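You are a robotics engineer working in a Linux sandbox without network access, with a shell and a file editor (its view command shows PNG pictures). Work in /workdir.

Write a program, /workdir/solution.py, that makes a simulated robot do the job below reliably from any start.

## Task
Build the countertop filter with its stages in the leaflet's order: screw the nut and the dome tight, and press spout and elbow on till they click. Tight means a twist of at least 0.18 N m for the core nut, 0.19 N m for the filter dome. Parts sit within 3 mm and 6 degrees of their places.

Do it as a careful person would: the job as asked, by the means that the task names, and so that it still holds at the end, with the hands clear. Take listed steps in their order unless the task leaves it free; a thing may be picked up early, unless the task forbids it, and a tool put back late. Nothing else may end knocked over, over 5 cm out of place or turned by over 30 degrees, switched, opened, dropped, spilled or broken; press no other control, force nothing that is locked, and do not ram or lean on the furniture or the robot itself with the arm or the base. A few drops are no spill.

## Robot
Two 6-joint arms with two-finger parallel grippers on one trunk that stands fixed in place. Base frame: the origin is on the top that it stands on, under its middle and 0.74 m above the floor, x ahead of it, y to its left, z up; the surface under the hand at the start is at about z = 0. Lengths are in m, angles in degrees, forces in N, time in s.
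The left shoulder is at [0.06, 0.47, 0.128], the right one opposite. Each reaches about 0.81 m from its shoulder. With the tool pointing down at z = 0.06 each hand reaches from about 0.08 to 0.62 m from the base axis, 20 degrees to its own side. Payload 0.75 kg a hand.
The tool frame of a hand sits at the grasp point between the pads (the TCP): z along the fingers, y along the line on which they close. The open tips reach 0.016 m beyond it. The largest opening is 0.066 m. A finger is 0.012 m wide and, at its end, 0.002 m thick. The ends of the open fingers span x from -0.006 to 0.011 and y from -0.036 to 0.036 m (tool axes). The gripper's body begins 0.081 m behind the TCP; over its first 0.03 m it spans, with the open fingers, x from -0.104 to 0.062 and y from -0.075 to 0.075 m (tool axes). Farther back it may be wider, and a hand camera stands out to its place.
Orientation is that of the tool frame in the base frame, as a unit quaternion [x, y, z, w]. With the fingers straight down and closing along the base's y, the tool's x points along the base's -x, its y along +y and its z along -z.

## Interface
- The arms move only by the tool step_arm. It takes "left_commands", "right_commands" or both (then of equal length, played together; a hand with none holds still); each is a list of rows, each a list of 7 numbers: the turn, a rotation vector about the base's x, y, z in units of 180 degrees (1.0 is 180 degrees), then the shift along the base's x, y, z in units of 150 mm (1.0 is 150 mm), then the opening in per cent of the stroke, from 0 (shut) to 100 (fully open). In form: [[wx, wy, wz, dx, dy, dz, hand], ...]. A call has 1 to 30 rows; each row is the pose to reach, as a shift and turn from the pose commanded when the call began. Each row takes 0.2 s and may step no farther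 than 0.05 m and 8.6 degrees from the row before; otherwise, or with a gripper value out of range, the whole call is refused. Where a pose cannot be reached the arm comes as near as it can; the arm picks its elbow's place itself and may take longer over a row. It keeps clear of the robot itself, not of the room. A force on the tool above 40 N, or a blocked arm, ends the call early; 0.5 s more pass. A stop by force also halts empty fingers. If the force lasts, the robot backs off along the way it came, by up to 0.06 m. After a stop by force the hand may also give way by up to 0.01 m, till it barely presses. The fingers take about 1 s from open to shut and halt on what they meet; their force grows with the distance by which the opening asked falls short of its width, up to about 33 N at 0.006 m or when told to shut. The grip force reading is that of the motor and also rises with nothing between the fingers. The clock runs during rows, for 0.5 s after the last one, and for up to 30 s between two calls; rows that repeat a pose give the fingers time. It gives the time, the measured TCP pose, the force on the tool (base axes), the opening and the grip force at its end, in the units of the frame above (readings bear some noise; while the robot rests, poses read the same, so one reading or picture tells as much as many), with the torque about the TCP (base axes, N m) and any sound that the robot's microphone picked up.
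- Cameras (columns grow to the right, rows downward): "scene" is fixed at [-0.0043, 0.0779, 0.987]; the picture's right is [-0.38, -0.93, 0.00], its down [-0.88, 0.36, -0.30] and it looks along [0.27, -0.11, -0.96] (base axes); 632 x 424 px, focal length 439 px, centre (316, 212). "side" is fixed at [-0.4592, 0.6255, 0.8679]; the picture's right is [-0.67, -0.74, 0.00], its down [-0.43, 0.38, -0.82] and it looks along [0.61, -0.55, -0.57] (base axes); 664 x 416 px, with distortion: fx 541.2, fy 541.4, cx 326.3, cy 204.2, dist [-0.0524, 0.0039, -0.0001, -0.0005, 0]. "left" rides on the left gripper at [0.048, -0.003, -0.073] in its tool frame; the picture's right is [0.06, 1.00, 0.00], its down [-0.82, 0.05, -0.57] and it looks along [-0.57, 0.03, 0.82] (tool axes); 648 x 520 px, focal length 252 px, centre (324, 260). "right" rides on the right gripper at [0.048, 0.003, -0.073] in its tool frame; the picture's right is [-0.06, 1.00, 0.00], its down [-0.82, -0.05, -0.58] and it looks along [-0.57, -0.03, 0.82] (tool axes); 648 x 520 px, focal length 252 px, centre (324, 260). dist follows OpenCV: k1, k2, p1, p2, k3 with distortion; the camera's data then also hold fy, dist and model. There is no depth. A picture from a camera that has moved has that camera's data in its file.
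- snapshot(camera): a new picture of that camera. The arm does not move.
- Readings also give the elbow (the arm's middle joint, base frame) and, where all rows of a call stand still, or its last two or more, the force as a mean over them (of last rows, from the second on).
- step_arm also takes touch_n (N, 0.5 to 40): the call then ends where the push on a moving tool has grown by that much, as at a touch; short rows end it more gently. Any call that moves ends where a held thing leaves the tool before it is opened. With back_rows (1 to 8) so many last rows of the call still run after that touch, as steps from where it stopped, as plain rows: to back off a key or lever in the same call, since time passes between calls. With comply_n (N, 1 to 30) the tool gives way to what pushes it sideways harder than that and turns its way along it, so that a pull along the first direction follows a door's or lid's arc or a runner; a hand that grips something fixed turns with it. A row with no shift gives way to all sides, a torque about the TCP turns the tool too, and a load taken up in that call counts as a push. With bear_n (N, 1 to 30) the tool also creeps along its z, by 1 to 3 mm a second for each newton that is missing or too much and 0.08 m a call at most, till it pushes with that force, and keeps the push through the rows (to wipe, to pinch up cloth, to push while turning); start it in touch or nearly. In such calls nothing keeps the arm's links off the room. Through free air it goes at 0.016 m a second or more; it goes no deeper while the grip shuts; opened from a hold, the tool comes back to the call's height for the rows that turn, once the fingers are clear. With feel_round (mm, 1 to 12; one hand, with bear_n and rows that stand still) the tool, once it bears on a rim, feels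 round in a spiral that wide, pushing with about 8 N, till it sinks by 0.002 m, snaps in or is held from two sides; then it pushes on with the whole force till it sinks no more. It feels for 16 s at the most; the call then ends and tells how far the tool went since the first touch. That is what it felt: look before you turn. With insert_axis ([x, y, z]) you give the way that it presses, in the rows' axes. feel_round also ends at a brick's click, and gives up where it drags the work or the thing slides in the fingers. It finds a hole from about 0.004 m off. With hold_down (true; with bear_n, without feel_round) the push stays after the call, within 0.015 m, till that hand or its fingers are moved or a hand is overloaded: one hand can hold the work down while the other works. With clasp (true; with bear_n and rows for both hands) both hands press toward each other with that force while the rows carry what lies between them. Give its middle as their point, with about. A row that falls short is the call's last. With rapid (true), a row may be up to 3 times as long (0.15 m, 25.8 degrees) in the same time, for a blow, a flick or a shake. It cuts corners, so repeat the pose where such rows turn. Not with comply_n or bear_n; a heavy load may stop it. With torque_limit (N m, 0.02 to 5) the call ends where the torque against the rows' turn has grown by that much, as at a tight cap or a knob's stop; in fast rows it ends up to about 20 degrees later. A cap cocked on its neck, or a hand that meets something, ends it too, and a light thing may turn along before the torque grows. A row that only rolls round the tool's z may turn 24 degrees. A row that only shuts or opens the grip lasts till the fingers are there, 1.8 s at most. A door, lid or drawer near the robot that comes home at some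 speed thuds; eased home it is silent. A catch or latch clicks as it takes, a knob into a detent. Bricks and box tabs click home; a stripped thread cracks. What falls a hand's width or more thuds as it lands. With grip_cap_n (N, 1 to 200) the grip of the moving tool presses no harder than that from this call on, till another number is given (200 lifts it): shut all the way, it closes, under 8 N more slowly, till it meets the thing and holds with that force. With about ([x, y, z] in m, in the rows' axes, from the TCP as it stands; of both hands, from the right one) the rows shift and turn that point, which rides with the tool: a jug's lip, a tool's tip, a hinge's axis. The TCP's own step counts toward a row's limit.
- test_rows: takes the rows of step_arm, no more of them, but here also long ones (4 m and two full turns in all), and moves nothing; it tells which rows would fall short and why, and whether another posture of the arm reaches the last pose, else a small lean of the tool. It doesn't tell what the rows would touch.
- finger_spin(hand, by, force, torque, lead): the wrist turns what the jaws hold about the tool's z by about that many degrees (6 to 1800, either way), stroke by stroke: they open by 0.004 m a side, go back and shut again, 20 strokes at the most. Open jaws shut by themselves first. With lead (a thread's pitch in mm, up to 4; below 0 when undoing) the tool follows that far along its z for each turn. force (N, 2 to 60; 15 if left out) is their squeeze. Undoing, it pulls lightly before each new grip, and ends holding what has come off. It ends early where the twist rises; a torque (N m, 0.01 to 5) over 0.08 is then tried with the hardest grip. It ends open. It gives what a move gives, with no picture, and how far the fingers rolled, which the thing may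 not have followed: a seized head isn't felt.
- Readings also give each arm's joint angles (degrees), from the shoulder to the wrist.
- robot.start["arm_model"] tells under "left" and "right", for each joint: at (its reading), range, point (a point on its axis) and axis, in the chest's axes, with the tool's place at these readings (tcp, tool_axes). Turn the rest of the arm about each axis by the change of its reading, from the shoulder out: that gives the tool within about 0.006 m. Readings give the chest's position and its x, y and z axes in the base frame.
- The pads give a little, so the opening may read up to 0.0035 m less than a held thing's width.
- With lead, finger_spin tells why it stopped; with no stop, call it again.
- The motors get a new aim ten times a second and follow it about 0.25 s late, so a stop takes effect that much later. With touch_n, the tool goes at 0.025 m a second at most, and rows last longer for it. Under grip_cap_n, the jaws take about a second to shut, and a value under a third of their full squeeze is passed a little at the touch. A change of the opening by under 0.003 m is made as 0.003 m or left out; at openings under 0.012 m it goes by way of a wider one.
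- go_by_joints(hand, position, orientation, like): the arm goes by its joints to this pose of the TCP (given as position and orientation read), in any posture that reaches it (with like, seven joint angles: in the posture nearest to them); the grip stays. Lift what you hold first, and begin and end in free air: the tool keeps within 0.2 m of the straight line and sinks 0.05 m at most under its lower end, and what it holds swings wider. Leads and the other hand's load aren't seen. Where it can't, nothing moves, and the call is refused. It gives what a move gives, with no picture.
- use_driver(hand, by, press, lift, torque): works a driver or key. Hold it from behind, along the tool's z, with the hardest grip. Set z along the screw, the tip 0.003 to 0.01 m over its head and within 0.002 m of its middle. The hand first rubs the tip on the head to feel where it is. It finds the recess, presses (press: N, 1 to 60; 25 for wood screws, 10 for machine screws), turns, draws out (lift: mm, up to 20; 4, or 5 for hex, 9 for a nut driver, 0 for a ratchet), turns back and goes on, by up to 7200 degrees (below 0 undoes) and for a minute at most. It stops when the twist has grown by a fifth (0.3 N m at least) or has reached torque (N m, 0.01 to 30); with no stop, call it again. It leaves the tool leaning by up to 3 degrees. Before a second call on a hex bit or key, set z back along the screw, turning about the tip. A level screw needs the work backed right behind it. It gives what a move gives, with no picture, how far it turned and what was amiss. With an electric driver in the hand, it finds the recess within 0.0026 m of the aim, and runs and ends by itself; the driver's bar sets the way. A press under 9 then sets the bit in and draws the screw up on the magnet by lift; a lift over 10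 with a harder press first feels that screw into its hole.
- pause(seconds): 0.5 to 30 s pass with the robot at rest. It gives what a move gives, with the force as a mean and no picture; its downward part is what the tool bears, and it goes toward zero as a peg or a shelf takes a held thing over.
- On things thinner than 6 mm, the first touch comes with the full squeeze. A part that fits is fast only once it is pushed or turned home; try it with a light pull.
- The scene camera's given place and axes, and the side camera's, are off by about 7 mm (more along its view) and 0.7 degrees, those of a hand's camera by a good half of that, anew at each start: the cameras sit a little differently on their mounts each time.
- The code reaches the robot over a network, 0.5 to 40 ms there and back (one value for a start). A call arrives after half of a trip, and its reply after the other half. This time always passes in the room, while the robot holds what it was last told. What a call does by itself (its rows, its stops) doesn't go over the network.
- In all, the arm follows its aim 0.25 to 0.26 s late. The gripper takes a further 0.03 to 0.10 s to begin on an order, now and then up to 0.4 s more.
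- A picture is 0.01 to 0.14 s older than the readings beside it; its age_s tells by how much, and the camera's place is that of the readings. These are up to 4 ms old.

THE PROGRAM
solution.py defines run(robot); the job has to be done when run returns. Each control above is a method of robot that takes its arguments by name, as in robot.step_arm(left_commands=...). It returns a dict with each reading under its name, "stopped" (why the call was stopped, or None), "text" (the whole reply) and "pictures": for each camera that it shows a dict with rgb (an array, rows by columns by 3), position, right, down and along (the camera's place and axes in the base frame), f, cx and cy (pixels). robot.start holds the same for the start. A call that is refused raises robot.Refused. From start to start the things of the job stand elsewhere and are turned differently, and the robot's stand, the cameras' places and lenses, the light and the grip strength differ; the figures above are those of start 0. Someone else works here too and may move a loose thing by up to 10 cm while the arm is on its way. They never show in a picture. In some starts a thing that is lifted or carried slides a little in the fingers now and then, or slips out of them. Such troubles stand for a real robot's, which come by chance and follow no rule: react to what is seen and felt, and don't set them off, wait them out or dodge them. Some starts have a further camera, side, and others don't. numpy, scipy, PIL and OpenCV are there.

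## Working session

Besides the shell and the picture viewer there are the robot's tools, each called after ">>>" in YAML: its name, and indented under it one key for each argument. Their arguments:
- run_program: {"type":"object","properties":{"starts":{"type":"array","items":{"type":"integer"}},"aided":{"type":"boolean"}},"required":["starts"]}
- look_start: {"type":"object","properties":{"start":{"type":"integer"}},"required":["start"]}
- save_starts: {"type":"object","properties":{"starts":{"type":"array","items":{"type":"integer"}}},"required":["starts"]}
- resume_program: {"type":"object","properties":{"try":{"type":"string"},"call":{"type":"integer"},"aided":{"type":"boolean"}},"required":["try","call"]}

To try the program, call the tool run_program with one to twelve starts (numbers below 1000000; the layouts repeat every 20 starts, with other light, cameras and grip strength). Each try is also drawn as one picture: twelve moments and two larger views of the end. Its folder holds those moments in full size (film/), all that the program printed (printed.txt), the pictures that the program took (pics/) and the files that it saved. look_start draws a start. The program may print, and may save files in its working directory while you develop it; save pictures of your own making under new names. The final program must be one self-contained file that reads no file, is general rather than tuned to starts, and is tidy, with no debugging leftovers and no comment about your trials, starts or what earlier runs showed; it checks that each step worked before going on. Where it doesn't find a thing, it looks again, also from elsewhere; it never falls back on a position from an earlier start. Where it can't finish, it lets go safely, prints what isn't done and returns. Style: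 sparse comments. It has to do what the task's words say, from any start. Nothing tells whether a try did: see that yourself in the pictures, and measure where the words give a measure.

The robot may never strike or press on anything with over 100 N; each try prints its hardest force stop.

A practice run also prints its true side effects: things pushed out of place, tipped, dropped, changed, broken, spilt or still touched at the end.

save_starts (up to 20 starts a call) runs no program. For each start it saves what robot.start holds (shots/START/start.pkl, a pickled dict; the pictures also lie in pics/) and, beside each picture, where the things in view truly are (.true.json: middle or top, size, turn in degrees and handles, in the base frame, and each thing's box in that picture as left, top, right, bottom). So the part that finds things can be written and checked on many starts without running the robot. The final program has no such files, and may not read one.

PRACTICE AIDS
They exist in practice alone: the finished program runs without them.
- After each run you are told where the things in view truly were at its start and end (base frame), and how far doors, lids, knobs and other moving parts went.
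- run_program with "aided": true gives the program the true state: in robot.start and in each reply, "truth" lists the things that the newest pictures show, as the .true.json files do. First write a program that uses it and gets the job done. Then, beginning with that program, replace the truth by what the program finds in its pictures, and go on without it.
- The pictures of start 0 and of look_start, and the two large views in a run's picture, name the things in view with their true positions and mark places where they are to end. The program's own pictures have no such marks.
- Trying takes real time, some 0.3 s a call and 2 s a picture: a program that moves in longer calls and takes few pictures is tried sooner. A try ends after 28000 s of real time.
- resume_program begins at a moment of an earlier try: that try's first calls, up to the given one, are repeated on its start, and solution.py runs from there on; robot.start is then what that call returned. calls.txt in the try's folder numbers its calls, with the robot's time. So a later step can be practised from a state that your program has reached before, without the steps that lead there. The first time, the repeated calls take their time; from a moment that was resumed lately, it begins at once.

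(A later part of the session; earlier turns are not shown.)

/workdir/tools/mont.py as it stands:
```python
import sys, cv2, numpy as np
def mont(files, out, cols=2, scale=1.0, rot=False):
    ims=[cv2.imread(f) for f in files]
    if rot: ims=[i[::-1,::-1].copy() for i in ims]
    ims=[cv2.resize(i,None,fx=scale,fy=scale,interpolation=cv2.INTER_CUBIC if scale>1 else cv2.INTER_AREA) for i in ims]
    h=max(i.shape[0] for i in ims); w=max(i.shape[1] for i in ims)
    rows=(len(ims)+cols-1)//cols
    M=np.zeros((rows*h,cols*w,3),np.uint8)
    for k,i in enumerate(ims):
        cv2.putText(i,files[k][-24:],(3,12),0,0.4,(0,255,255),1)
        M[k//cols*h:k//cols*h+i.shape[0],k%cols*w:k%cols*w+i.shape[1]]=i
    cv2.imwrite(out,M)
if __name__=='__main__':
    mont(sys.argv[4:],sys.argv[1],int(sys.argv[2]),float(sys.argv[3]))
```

View /workdir/v/a.png

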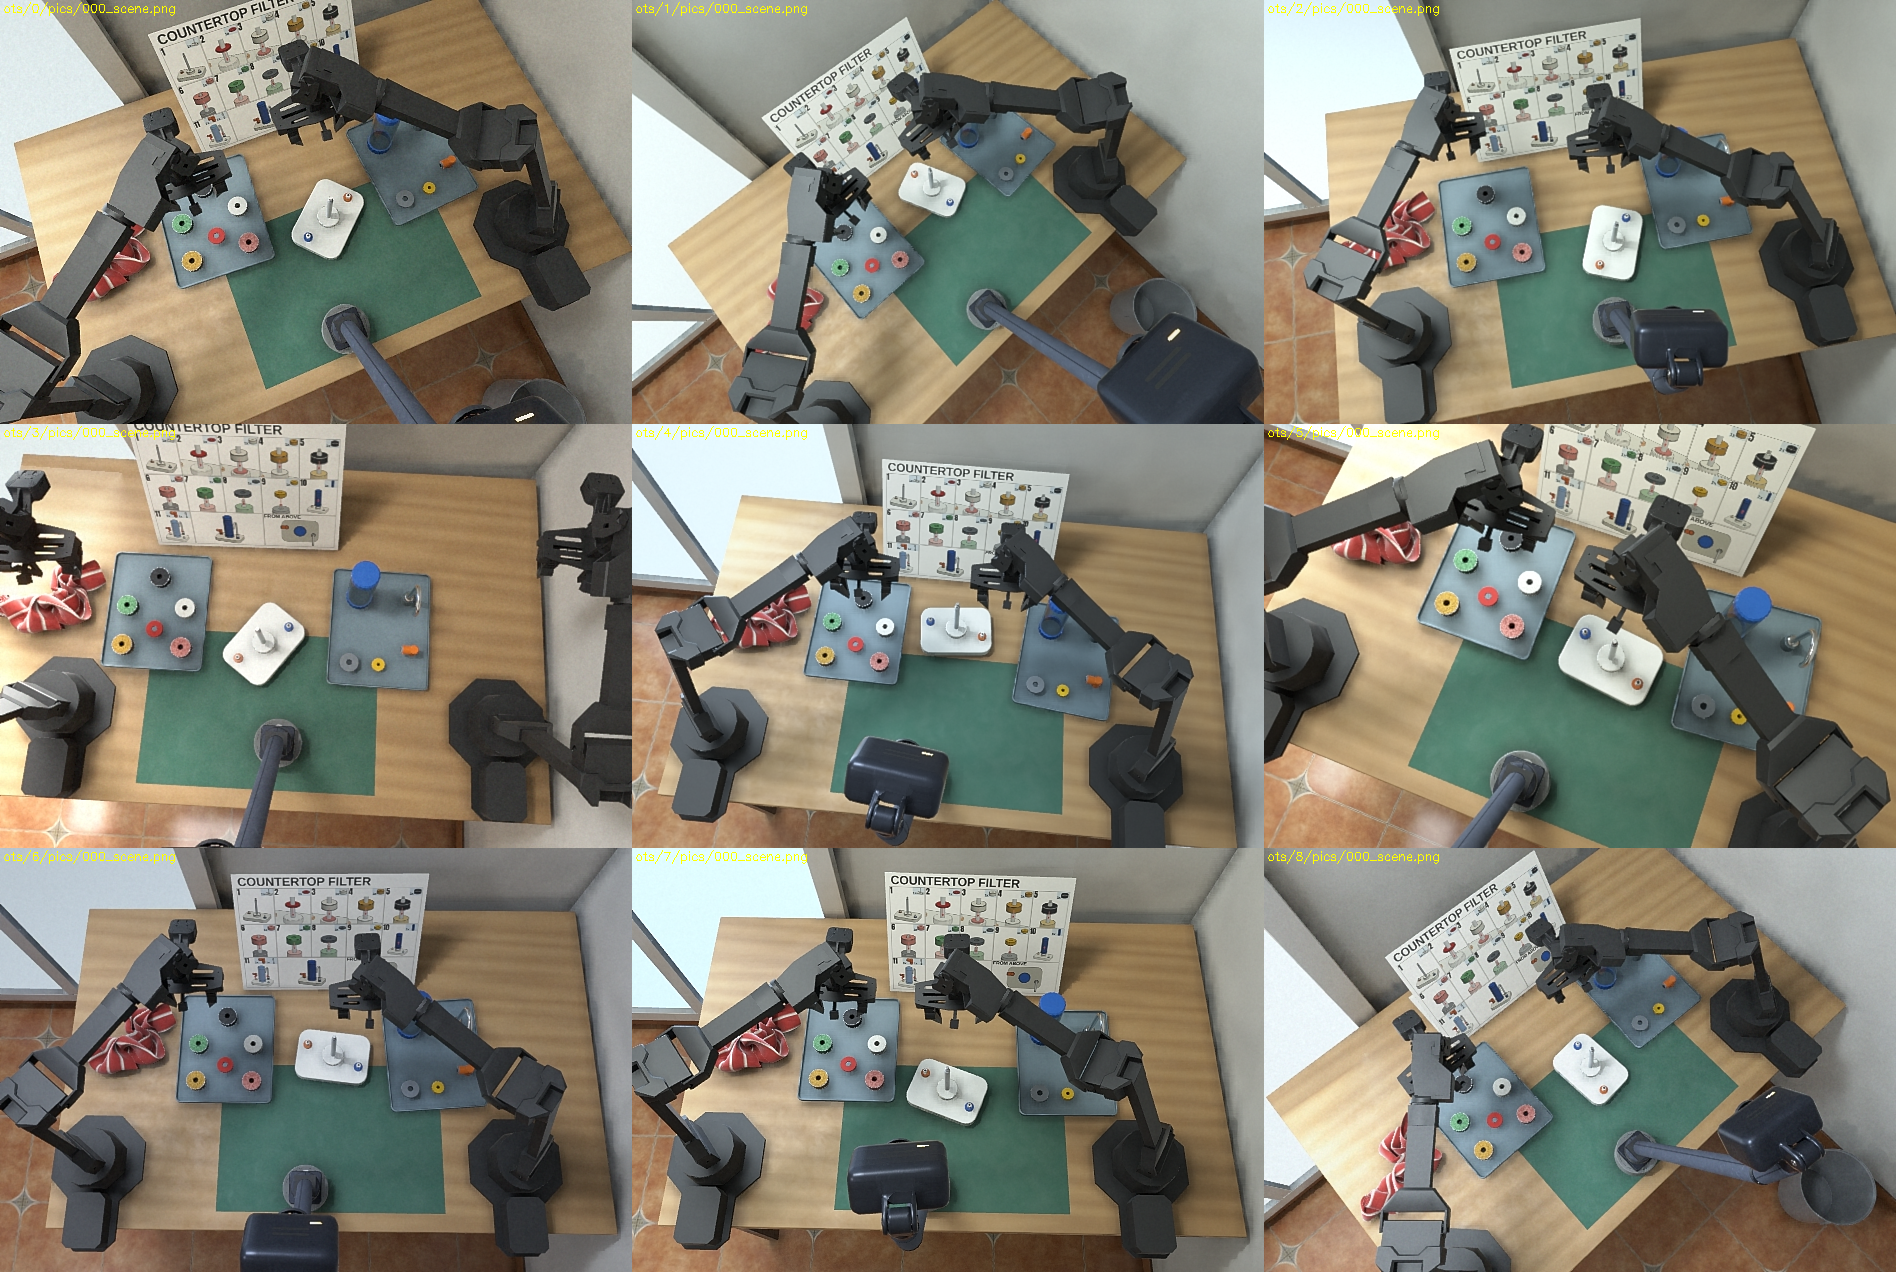

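View /workdir/v/b.png

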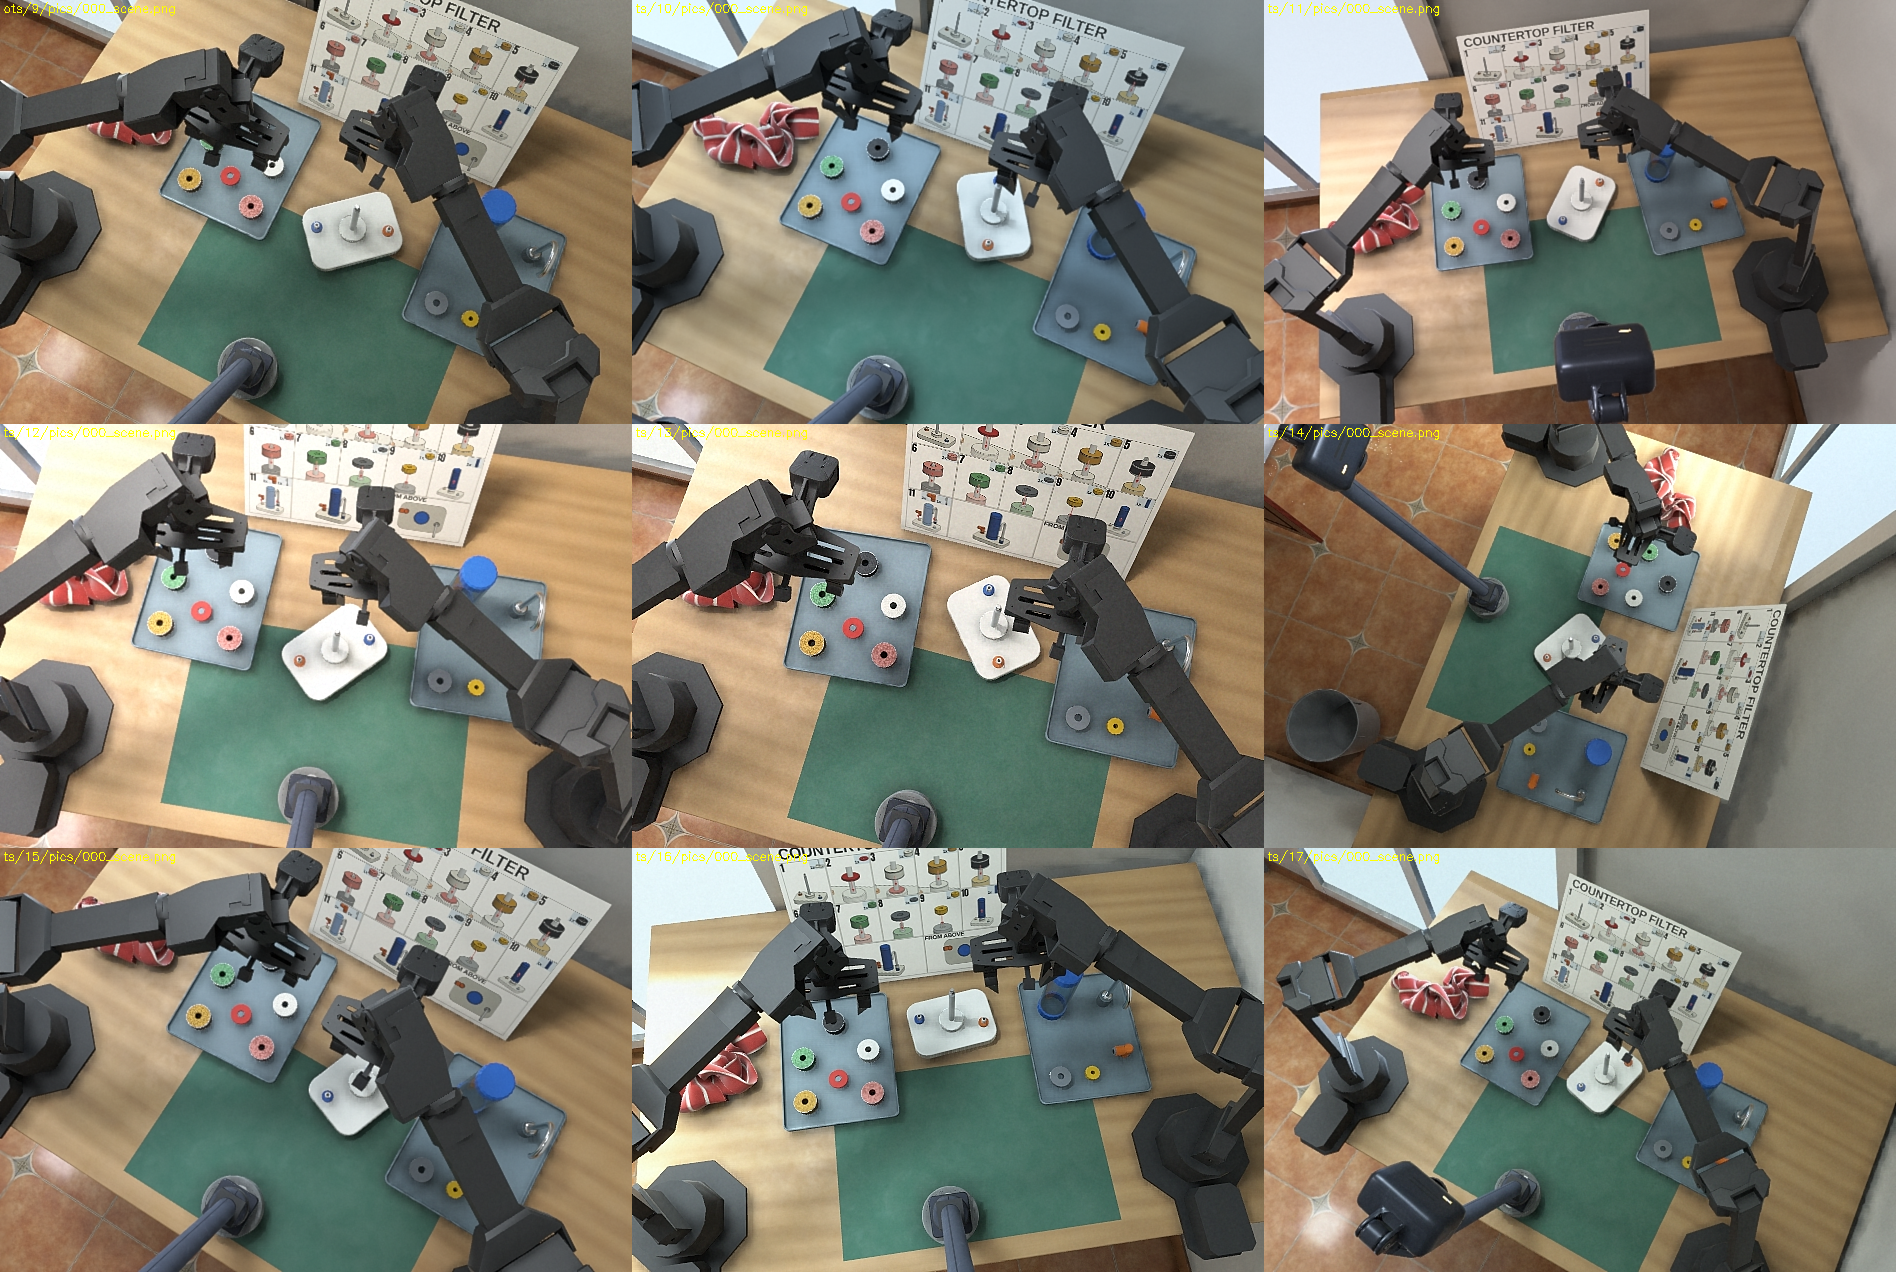

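```bash
cd /workdir; cat > tools/truth.py <<'E'
import json,glob
def truth(s):
    T={}
    for f in glob.glob(f'/workdir/shots/{s}/pics/*.true.json'):
        for t in json.load(open(f))['things']: T[t['name']]=t
    return T
E
python3 - <<'E'
import sys; sys.path.insert(0,'tools')
from truth import *
import pickle, numpy as np
for s in range(20):
    T=truth(s); st=pickle.load(open(f'shots/{s}/start.pkl','rb'))
    g=lambda n: (T[n]['centre'][:2],T[n]['yaw']) if n in T else None
    print(s,len(T),'base',g('filter base'),'stray',g('stage tray'),'dtray',g('dome tray'),'leaf',g('countertop filter leaflet'))
    print('      L',st['left_position'],'R',st['right_position'], 'sh',st['arm_model']['left']['point'][1],st['arm_model']['right']['point'][1], st['chest position'], 'scene',st['pictures']['scene']['position'], st['pictures']['scene']['f'], st['pictures']['scene']['rgb'].shape, st['pictures']['left']['f'],st['pictures']['left']['rgb'].shape)
E
```

```text
0 16 base ([0.24, -0.061], 132.0) stray ([0.342, 0.186], -93.0) dtray ([0.304, -0.304], -87.0) leaf ([0.595, -0.055], -90.0)
      L [0.3061, 0.1774, 0.2466] R [0.3437, -0.0732, 0.245] sh [0.06, 0.47, 0.0] [0.06, -0.47, 0.0] [-0.0001, 0.0001, 0.1281] scene [-0.0043  0.0779  0.987 ] 439.3 (424, 632, 3) 252.4 (520, 648, 3)
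1 16 base ([0.337, -0.115], -154.0) stray ([0.33, 0.145], -90.0) dtray ([0.32, -0.357], -85.0) leaf ([0.587, -0.102], -91.0)
      L [0.3384, 0.1011, 0.2447] R [0.3256, -0.1359, 0.2753] sh [0.06, 0.47, 0.0] [0.06, -0.47, 0.0] [-0.0, 0.0, 0.1279] scene [0.037  0.1038 0.9999] 374.5 (424, 632, 3) 252.4 (520, 648, 3)
2 16 base ([0.182, -0.033], -22.0) stray ([0.28, 0.245], -90.0) dtray ([0.28, -0.255], -90.0) leaf ([0.546, 0.043], -90.0)
      L [0.3653, 0.2736, 0.2471] R [0.2864, -0.0262, 0.2445] sh [0.06, 0.47, 0.0] [0.06, -0.47, 0.0] [0.0001, -0.0001, 0.1279] scene [-0.1849  0.1127  1.3272] 582.5 (424, 632, 3) 252.4 (520, 648, 3)
3 16 base ([0.214, 0.047], -37.0) stray ([0.28, 0.295], -90.0) dtray ([0.265, -0.21], -91.0) leaf ([0.54, 0.104], -89.0)
      L [0.269, 0.3731, 0.3015] R [0.3003, -0.4695, 0.324] sh [0.06, 0.47, 0.0] [0.06, -0.47, 0.0] [-0.0001, -0.0, 0.128] scene [ 0.0122 -0.0646  1.0982] 496.2 (424, 632, 3) 252.4 (520, 648, 3)
4 16 base ([0.355, -0.042], 96.0) stray ([0.343, 0.195], -91.0) dtray ([0.312, -0.314], -97.0) leaf ([0.595, -0.055], -90.0)
      L [0.3222, 0.1434, 0.2466] R [0.3245, -0.1363, 0.246] sh [0.06, 0.47, 0.0] [0.06, -0.47, 0.0] [0.0002, -0.0001, 0.1281] scene [-0.2027 -0.0681  1.3059] 582.5 (424, 632, 3) 252.4 (520, 648, 3)
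5 16 base ([0.255, -0.07], 84.0) stray ([0.331, 0.187], -89.0) dtray ([0.324, -0.31], -85.0) leaf ([0.586, -0.035], -88.0)
      L [0.3268, 0.1353, 0.2463] R [0.2775, -0.0774, 0.2802] sh [0.06, 0.47, 0.0] [0.06, -0.47, 0.0] [-0.0, -0.0001, 0.1281] scene [ 0.0537 -0.0924  1.0188] 559.8 (424, 632, 3) 252.4 (520, 648, 3)
6 16 base ([0.306, -0.059], -97.0) stray ([0.33, 0.195], -90.0) dtray ([0.319, -0.298], -86.0) leaf ([0.58, -0.047], -89.0)
      L [0.3511, 0.2267, 0.2465] R [0.3287, -0.1261, 0.2461] sh [0.06, 0.47, 0.0] [0.06, -0.47, 0.0] [-0.0, 0.0, 0.1277] scene [-0.0927 -0.0331  1.3436] 582.5 (424, 632, 3) 252.4 (520, 648, 3)
7 16 base ([0.221, -0.039], -111.0) stray ([0.33, 0.195], -90.0) dtray ([0.306, -0.317], -89.0) leaf ([0.581, -0.103], -91.0)
      L [0.3054, 0.1786, 0.2467] R [0.281, -0.0611, 0.2723] sh [0.06, 0.47, 0.0] [0.06, -0.47, 0.0] [0.0002, -0.0, 0.1281] scene [-0.2363 -0.0386  1.3022] 582.5 (424, 632, 3) 252.4 (520, 648, 3)
8 16 base ([0.226, -0.062], 5.0) stray ([0.33, 0.195], -90.0) dtray ([0.314, -0.307], -93.0) leaf ([0.595, -0.055], -90.0)
      L [0.3494, 0.2287, 0.2472] R [0.3364, -0.103, 0.2452] sh [0.06, 0.47, 0.0] [0.06, -0.47, 0.0] [0.0001, -0.0001, 0.128] scene [-0.0679  0.2491  1.3128] 552.8 (424, 632, 3) 252.4 (520, 648, 3)
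9 16 base ([0.3, -0.057], 130.0) stray ([0.343, 0.199], -89.0) dtray ([0.33, -0.311], -89.0) leaf ([0.595, -0.055], -90.0)
      L [0.2639, 0.1201, 0.2907] R [0.3418, -0.0825, 0.2449] sh [0.06, 0.47, 0.0] [0.06, -0.47, 0.0] [-0.0001, 0.0001, 0.1281] scene [ 0.0345 -0.1137  1.0169] 563.9 (424, 632, 3) 252.4 (520, 648, 3)
10 16 base ([0.366, -0.062], 30.0) stray ([0.33, 0.195], -90.0) dtray ([0.32, -0.319], -92.0) leaf ([0.592, -0.049], -89.0)
      L [0.3272, 0.1349, 0.2764] R [0.3291, -0.1256, 0.2465] sh [0.06, 0.47, 0.0] [0.06, -0.47, 0.0] [0.0, -0.0001, 0.128] scene [-0.0256 -0.1296  1.0017] 562.9 (424, 632, 3) 252.4 (520, 648, 3)
11 16 base ([0.312, -0.046], 148.0) stray ([0.33, 0.195], -90.0) dtray ([0.304, -0.296], -85.0) leaf ([0.583, -0.032], -88.0)
      L [0.2993, 0.1897, 0.2806] R [0.3305, -0.1217, 0.2459] sh [0.06, 0.47, 0.0] [0.06, -0.47, 0.0] [-0.0002, 0.0001, 0.1279] scene [-0.1623  0.0326  1.3152] 582.5 (424, 632, 3) 252.4 (520, 648, 3)
12 16 base ([0.256, -0.006], -46.0) stray ([0.338, 0.244], -93.0) dtray ([0.317, -0.264], -90.0) leaf ([0.595, -0.005], -90.0)
      L [0.2957, 0.1944, 0.2808] R [0.2842, -0.0366, 0.2455] sh [0.06, 0.47, 0.0] [0.06, -0.47, 0.0] [-0.0, 0.0, 0.1279] scene [3.8100e-02 2.0000e-04 1.0216e+00] 572.6 (424, 632, 3) 252.4 (520, 648, 3)
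13 16 base ([0.358, -0.057], 40.0) stray ([0.337, 0.188], -84.0) dtray ([0.328, -0.298], -88.0) leaf ([0.595, -0.055], -90.0)
      L [0.3, 0.1887, 0.2974] R [0.3245, -0.1365, 0.2463] sh [0.06, 0.47, 0.0] [0.06, -0.47, 0.0] [-0.0, 0.0001, 0.1279] scene [ 0.1327 -0.052   1.0284] 582.5 (424, 632, 3) 252.4 (520, 648, 3)
14 16 base ([0.243, -0.05], 59.0) stray ([0.343, 0.192], -89.0) dtray ([0.316, -0.316], -89.0) leaf ([0.595, -0.055], -90.0)
      L [0.3053, 0.179, 0.2467] R [0.33, -0.1217, 0.2463] sh [0.06, 0.47, 0.0] [0.06, -0.47, 0.0] [-0.0, -0.0, 0.128] scene [ 0.3331 -0.2496  1.3745] 547.1 (424, 632, 3) 252.4 (520, 648, 3)
15 16 base ([0.291, -0.082], 159.0) stray ([0.337, 0.176], -86.0) dtray ([0.3, -0.307], -90.0) leaf ([0.595, -0.055], -90.0)
      L [0.3317, 0.1203, 0.2455] R [0.2717, -0.0958, 0.2908] sh [0.06, 0.47, 0.0] [0.06, -0.47, 0.0] [-0.0001, 0.0, 0.128] scene [ 0.0834 -0.1079  1.0185] 565.8 (424, 632, 3) 252.4 (520, 648, 3)
16 16 base ([0.375, -0.056], 97.0) stray ([0.332, 0.183], -90.0) dtray ([0.314, -0.318], -90.0) leaf ([0.59, 0.018], -89.0)
      L [0.3249, 0.1391, 0.2463] R [0.3208, -0.1481, 0.267] sh [0.06, 0.47, 0.0] [0.06, -0.47, 0.0] [0.0002, -0.0001, 0.128] scene [-0.0389  0.0076  0.9922] 514.2 (424, 632, 3) 252.4 (520, 648, 3)
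17 16 base ([0.339, -0.041], 165.0) stray ([0.332, 0.174], -91.0) dtray ([0.33, -0.305], -90.0) leaf ([0.589, 0.012], -91.0)
      L [0.3479, 0.2319, 0.2469] R [0.3362, -0.1036, 0.2453] sh [0.06, 0.47, 0.0] [0.06, -0.47, 0.0] [0.0, 0.0, 0.128] scene [-0.0973 -0.2052  1.3314] 582.5 (424, 632, 3) 252.4 (520, 648, 3)
18 16 base ([0.3, -0.054], -54.0) stray ([0.33, 0.195], -90.0) dtray ([0.322, -0.307], -93.0) leaf ([0.595, -0.055], -90.0)
      L [0.3003, 0.1877, 0.2467] R [0.3376, -0.0986, 0.2454] sh [0.06, 0.47, 0.0] [0.06, -0.47, 0.0] [-0.0, 0.0001, 0.1281] scene [0.0076 0.0716 1.0047] 399.9 (424, 632, 3) 252.4 (520, 648, 3)
19 16 base ([0.307, -0.066], -154.0) stray ([0.33, 0.195], -90.0) dtray ([0.317, -0.313], -91.0) leaf ([0.573, -0.159], -92.0)
      L [0.3242, 0.1401, 0.2455] R [0.3426, -0.0806, 0.2448] sh [0.06, 0.47, 0.0] [0.06, -0.47, 0.0] [0.0001, -0.0, 0.128] scene [ 0.0879 -0.0803  1.0395] 565.7 (424, 632, 3) 252.4 (520, 648, 3)
```

```bash
cd /workdir; python3 tools/mont.py v/a.png 3 1 shots/{1,2,3,4,5,6}/pics/000_right.png; python3 - <<'E'
import cv2
a=cv2.imread('shots/7/pics/000_scene.png')[15:155,245:455]
b=cv2.imread('shots/13/pics/000_scene.png')[0:160,260:580]
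cv2.imwrite('v/b.png',cv2.vconcat([cv2.resize(a,(1260,840),interpolation=cv2.INTER_CUBIC),cv2.resize(b,(1260,630),interpolation=cv2.INTER_CUBIC)]))
E
```

```text
(no output)
```

View /workdir/v/a.png

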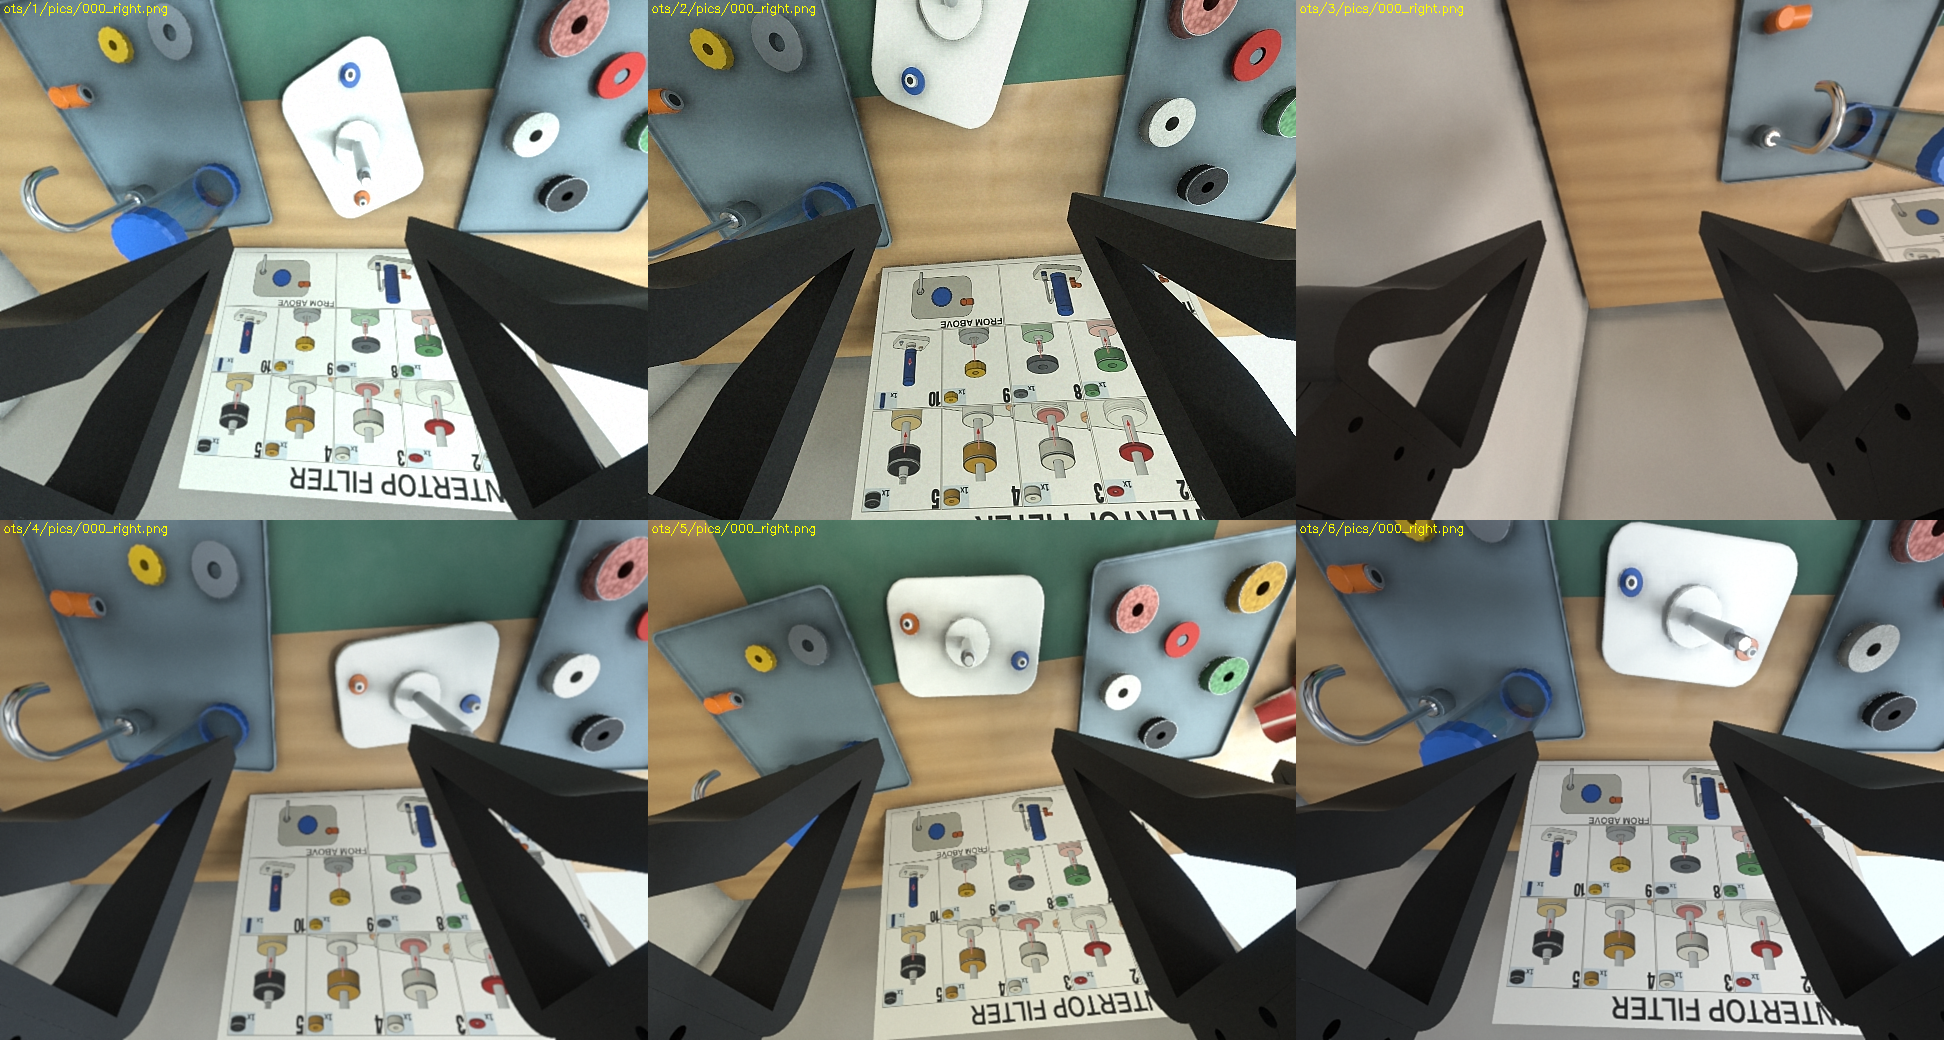

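View /workdir/v/b.png

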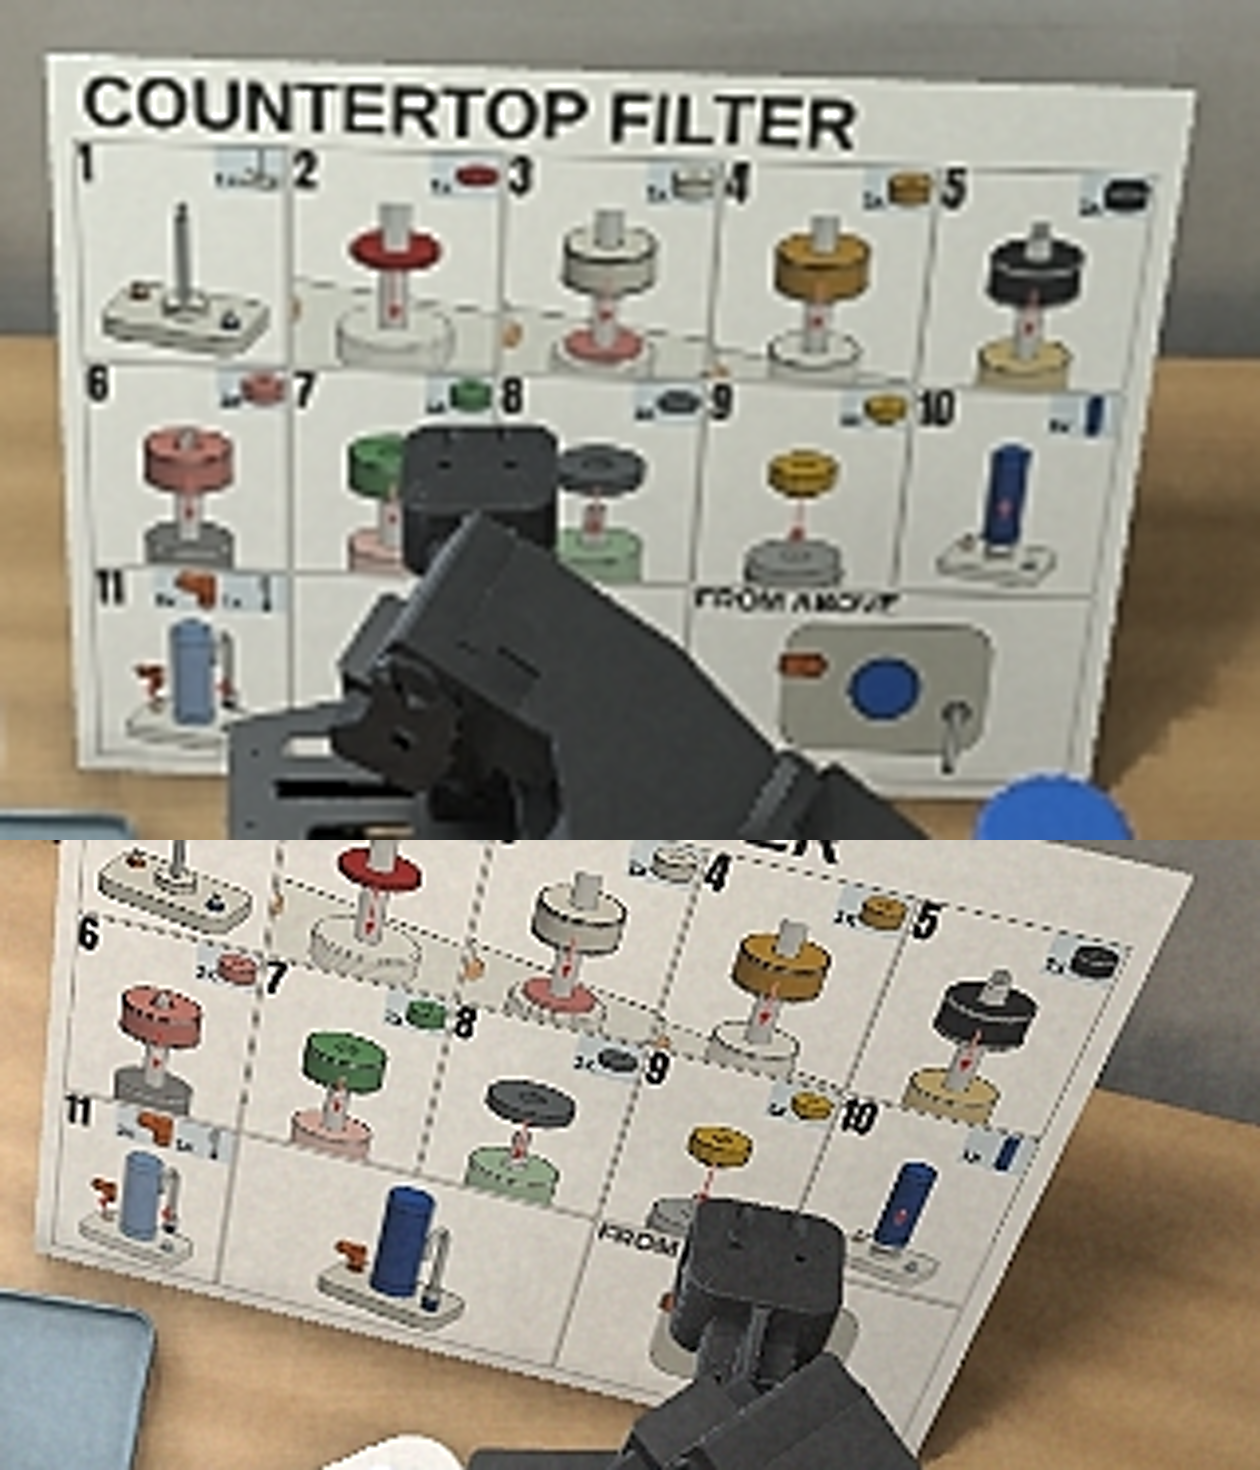

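```bash
cd /workdir; python3 - <<'E'
import pickle, numpy as np
from scipy.spatial.transform import Rotation as R
np.set_printoptions(precision=4,suppress=True,linewidth=200)
for s in range(20):
    st=pickle.load(open(f'shots/{s}/start.pkl','rb'))
    for h in ['left','right']:
        p=st['pictures'][h]; Rt=R.from_quat(st[h+'_orientation']).as_matrix()
        print(s,h[0],Rt.T@(p['position']-st[h+'_position']),Rt.T@p['right'],Rt.T@p['along'],p['f'],p.get('dist'),st[h+'_opening'], st[h+'_joint angles'])
E
python3 tools/mont.py v/a.png 4 0.75 shots/{0,1,2,3,4,5,6,7,8,9,10,11,12,13,14,15}/pics/000_left.png
```

```text
0 l [ 0.0475 -0.0032 -0.0726] [0.0605 0.9981 0.001 ] [-0.5723  0.034   0.8194] 252.4 None 0.0659 [49.9, 5.5, 0.0, 79.7, 0.0, 96.1, 49.7]
0 r [ 0.0478  0.0023 -0.0725] [-0.0595  0.9982 -0.0008] [-0.5732 -0.0336  0.8187] 252.4 None 0.0659 [54.4, 31.3, 0.0, 40.9, 0.1, 109.2, 53.9]
1 l [ 0.0478 -0.0025 -0.0728] [0.0613 0.998  0.0005] [-0.5738  0.0349  0.8183] 252.4 None 0.066 [52.9, 23.5, 0.0, 54.0, 0.1, 103.9, 52.6]
1 r [ 0.0475  0.0031 -0.0726] [-0.0605  0.9982 -0.0005] [-0.5741 -0.0346  0.8181] 252.4 None 0.066 [51.5, 16.1, 0.0, 59.4, 0.1, 105.6, 51.1]
2 l [ 0.0474 -0.0031 -0.0728] [0.0593 0.9982 0.0001] [-0.5737  0.034   0.8183] 252.4 None 0.0659 [32.8, 1.5, 0.0, 84.6, 0.0, 95.0, 32.6]
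2 r [ 0.0477  0.0029 -0.0726] [-0.0599  0.9982  0.0029] [-0.5741 -0.0368  0.818 ] 252.4 None 0.0659 [63.0, 35.6, 0.0, 33.6, 0.1, 112.3, 62.5]
3 l [ 0.0481 -0.0031 -0.0731] [ 0.0609  0.9981 -0.0001] [-0.5751  0.0352  0.8172] 252.4 None 0.066 [24.8, -22.0, 0.0, 98.0, 0.1, 105.1, 24.7]
3 r [ 0.0481  0.0029 -0.0726] [-0.0583  0.9984 -0.0001] [-0.5752 -0.0335  0.8174] 252.4 None 0.066 [0.2, -19.1, 0.0, 91.0, -0.1, 109.0, -0.3]
4 l [ 0.048  -0.0026 -0.0728] [ 0.0613  0.9982 -0.0007] [-0.5743  0.0358  0.8179] 252.4 None 0.066 [51.2, 13.0, 0.0, 69.5, 0.1, 98.7, 50.8]
4 r [ 0.0477  0.003  -0.0724] [-0.0592  0.9982  0.0003] [-0.5741 -0.0342  0.8181] 252.4 None 0.066 [51.6, 14.5, 0.0, 67.4, 0.1, 99.3, 51.1]
5 l [ 0.0474 -0.0027 -0.0727] [0.0612 0.9982 0.0007] [-0.5728  0.0346  0.819 ] 252.4 None 0.066 [51.4, 15.0, 0.0, 66.7, 0.1, 99.5, 51.1]
5 r [ 0.0478  0.0026 -0.0727] [-0.0594  0.9982  0.0007] [-0.5713 -0.0346  0.82  ] 252.4 None 0.066 [61.0, 22.3, 0.0, 48.9, 0.0, 110.0, 60.6]
6 l [ 0.0482 -0.0024 -0.0727] [0.0601 0.9982 0.0002] [-0.5728  0.0342  0.819 ] 252.4 None 0.066 [39.9, 4.8, 0.0, 80.5, 0.0, 95.9, 39.6]
6 r [ 0.0481  0.0028 -0.0724] [-0.059   0.9983 -0.0005] [-0.5727 -0.0334  0.8192] 252.4 None 0.066 [52.0, 16.9, 0.0, 64.0, 0.0, 100.3, 51.5]
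7 l [ 0.0481 -0.0034 -0.0726] [ 0.0601  0.9981 -0.0017] [-0.575   0.0361  0.8174] 252.4 None 0.066 [49.9, 5.2, 0.0, 80.0, 0.0, 96.0, 49.6]
7 r [ 0.048   0.0029 -0.0724] [-0.0604  0.9982 -0.0012] [-0.5751 -0.0338  0.8174] 252.4 None 0.066 [61.6, 26.4, 0.0, 43.8, 0.2, 111.1, 61.0]
8 l [ 0.0476 -0.003  -0.0727] [ 0.0592  0.9983 -0.0007] [-0.5737  0.0346  0.8183] 252.4 None 0.066 [39.8, 4.3, 0.0, 81.1, 0.1, 95.8, 39.6]
8 r [ 0.0477  0.0025 -0.0726] [-0.0595  0.9982 -0.0022] [-0.5746 -0.0325  0.8178] 252.4 None 0.066 [53.0, 22.8, 0.0, 55.1, 0.1, 103.6, 52.6]
9 l [ 0.0479 -0.0024 -0.0728] [0.06   0.9982 0.0008] [-0.5749  0.0338  0.8175] 252.4 None 0.0659 [59.8, 12.0, 0.0, 62.3, 0.0, 107.0, 59.5]
9 r [ 0.0476  0.0031 -0.0726] [-0.0611  0.9981 -0.0009] [-0.5763 -0.0345  0.8165] 252.4 None 0.0659 [53.9, 28.5, 0.0, 45.8, 0.1, 107.1, 53.5]
10 l [ 0.0471 -0.0029 -0.0729] [ 0.0597  0.9982 -0.0008] [-0.5745  0.035   0.8177] 252.4 None 0.0659 [51.4, 16.7, 0.0, 58.2, 0.1, 106.3, 51.2]
10 r [ 0.0477  0.0027 -0.0722] [-0.0614  0.9982 -0.0015] [-0.5742 -0.034   0.818 ] 252.4 None 0.0659 [52.0, 17.0, 0.0, 63.7, 0.0, 100.4, 51.6]
11 l [ 0.0481 -0.0023 -0.0728] [ 0.0584  0.9982 -0.0018] [-0.5737  0.0351  0.8183] 252.4 None 0.066 [49.5, 3.5, 0.0, 75.6, 0.0, 102.0, 49.3]
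11 r [ 0.0478  0.003  -0.0725] [-0.0605  0.9982 -0.0033] [-0.5749 -0.0322  0.8175] 252.4 None 0.066 [52.1, 18.1, 0.0, 62.2, 0.1, 101.0, 51.7]
12 l [ 0.0478 -0.0035 -0.0728] [0.0603 0.9982 0.0012] [-0.5733  0.0336  0.8187] 252.4 None 0.066 [49.4, 2.5, 0.0, 76.9, 0.0, 101.9, 49.2]
12 r [ 0.0482  0.0026 -0.0721] [-0.0588  0.9983  0.0004] [-0.5729 -0.0341  0.819 ] 252.4 None 0.066 [62.6, 31.3, 0.0, 41.0, 0.1, 109.1, 62.0]
13 l [ 0.0471 -0.003  -0.0728] [ 0.0611  0.9982 -0.001 ] [-0.5748  0.036   0.8175] 252.4 None 0.0659 [49.4, 4.5, 0.0, 71.1, 0.2, 105.5, 49.3]
13 r [ 0.0473  0.0029 -0.0725] [-0.0598  0.9982 -0.0017] [-0.5738 -0.033   0.8184] 252.4 None 0.0659 [51.5, 14.5, 0.0, 67.4, 0.1, 99.3, 51.1]
14 l [ 0.0479 -0.0032 -0.0727] [ 0.0592  0.9982 -0.0013] [-0.5736  0.035   0.8184] 252.4 None 0.066 [49.9, 5.1, 0.0, 80.1, 0.0, 96.0, 49.6]
14 r [ 0.0477  0.0027 -0.0724] [-0.0604  0.9983 -0.0017] [-0.5731 -0.0333  0.8188] 252.4 None 0.066 [52.2, 18.0, 0.0, 62.3, 0.1, 100.9, 51.7]
15 l [ 0.0477 -0.0026 -0.0728] [ 0.0595  0.9981 -0.0009] [-0.5744  0.035   0.8178] 252.4 None 0.0661 [52.1, 18.6, 0.0, 61.4, 0.1, 101.4, 51.7]
15 r [ 0.0493  0.0031 -0.0717] [-0.0588  0.9983 -0.0018] [-0.5739 -0.0323  0.8182] 252.4 None 0.0661 [60.5, 18.2, 0.0, 53.1, 0.1, 110.0, 60.0]
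16 l [ 0.0472 -0.0024 -0.0727] [0.0602 0.9982 0.0017] [-0.5735  0.0332  0.8186] 252.4 None 0.0659 [51.3, 14.2, 0.0, 67.8, 0.1, 99.2, 51.0]
16 r [ 0.0474  0.0032 -0.0724] [-0.0594  0.9983  0.0009] [-0.5733 -0.0349  0.8186] 252.4 None 0.0659 [51.0, 12.7, 0.0, 66.0, 0.1, 102.4, 50.6]
17 l [ 0.0481 -0.0031 -0.073 ] [0.0594 0.9982 0.0019] [-0.5729  0.0325  0.8189] 252.4 None 0.066 [39.6, 3.6, 0.0, 82.0, 0.0, 95.5, 39.4]
17 r [ 0.0475  0.0028 -0.0725] [-0.0603  0.9981  0.0016] [-0.5736 -0.036   0.8183] 252.4 None 0.066 [52.9, 22.5, 0.0, 55.5, 0.1, 103.3, 52.2]
18 l [ 0.0479 -0.0028 -0.0729] [ 0.0609  0.9981 -0.0016] [-0.5753  0.0365  0.8171] 252.4 None 0.0661 [49.6, 3.1, 0.0, 82.7, 0.0, 95.4, 49.4]
18 r [ 0.0479  0.0028 -0.0725] [-0.0599  0.9983 -0.0031] [-0.5747 -0.0319  0.8177] 252.4 None 0.0661 [53.2, 23.8, 0.0, 53.4, 0.1, 104.1, 52.7]
19 l [ 0.0476 -0.0034 -0.0727] [0.063  0.998  0.0011] [-0.5756  0.0354  0.8169] 252.4 None 0.066 [51.3, 14.0, 0.0, 68.3, 0.1, 99.1, 51.0]
19 r [ 0.0478  0.0028 -0.0729] [-0.0569  0.9984 -0.0009] [-0.5748 -0.032   0.8177] 252.4 None 0.066 [54.0, 29.1, 0.0, 44.8, 0.1, 107.5, 53.5]
```

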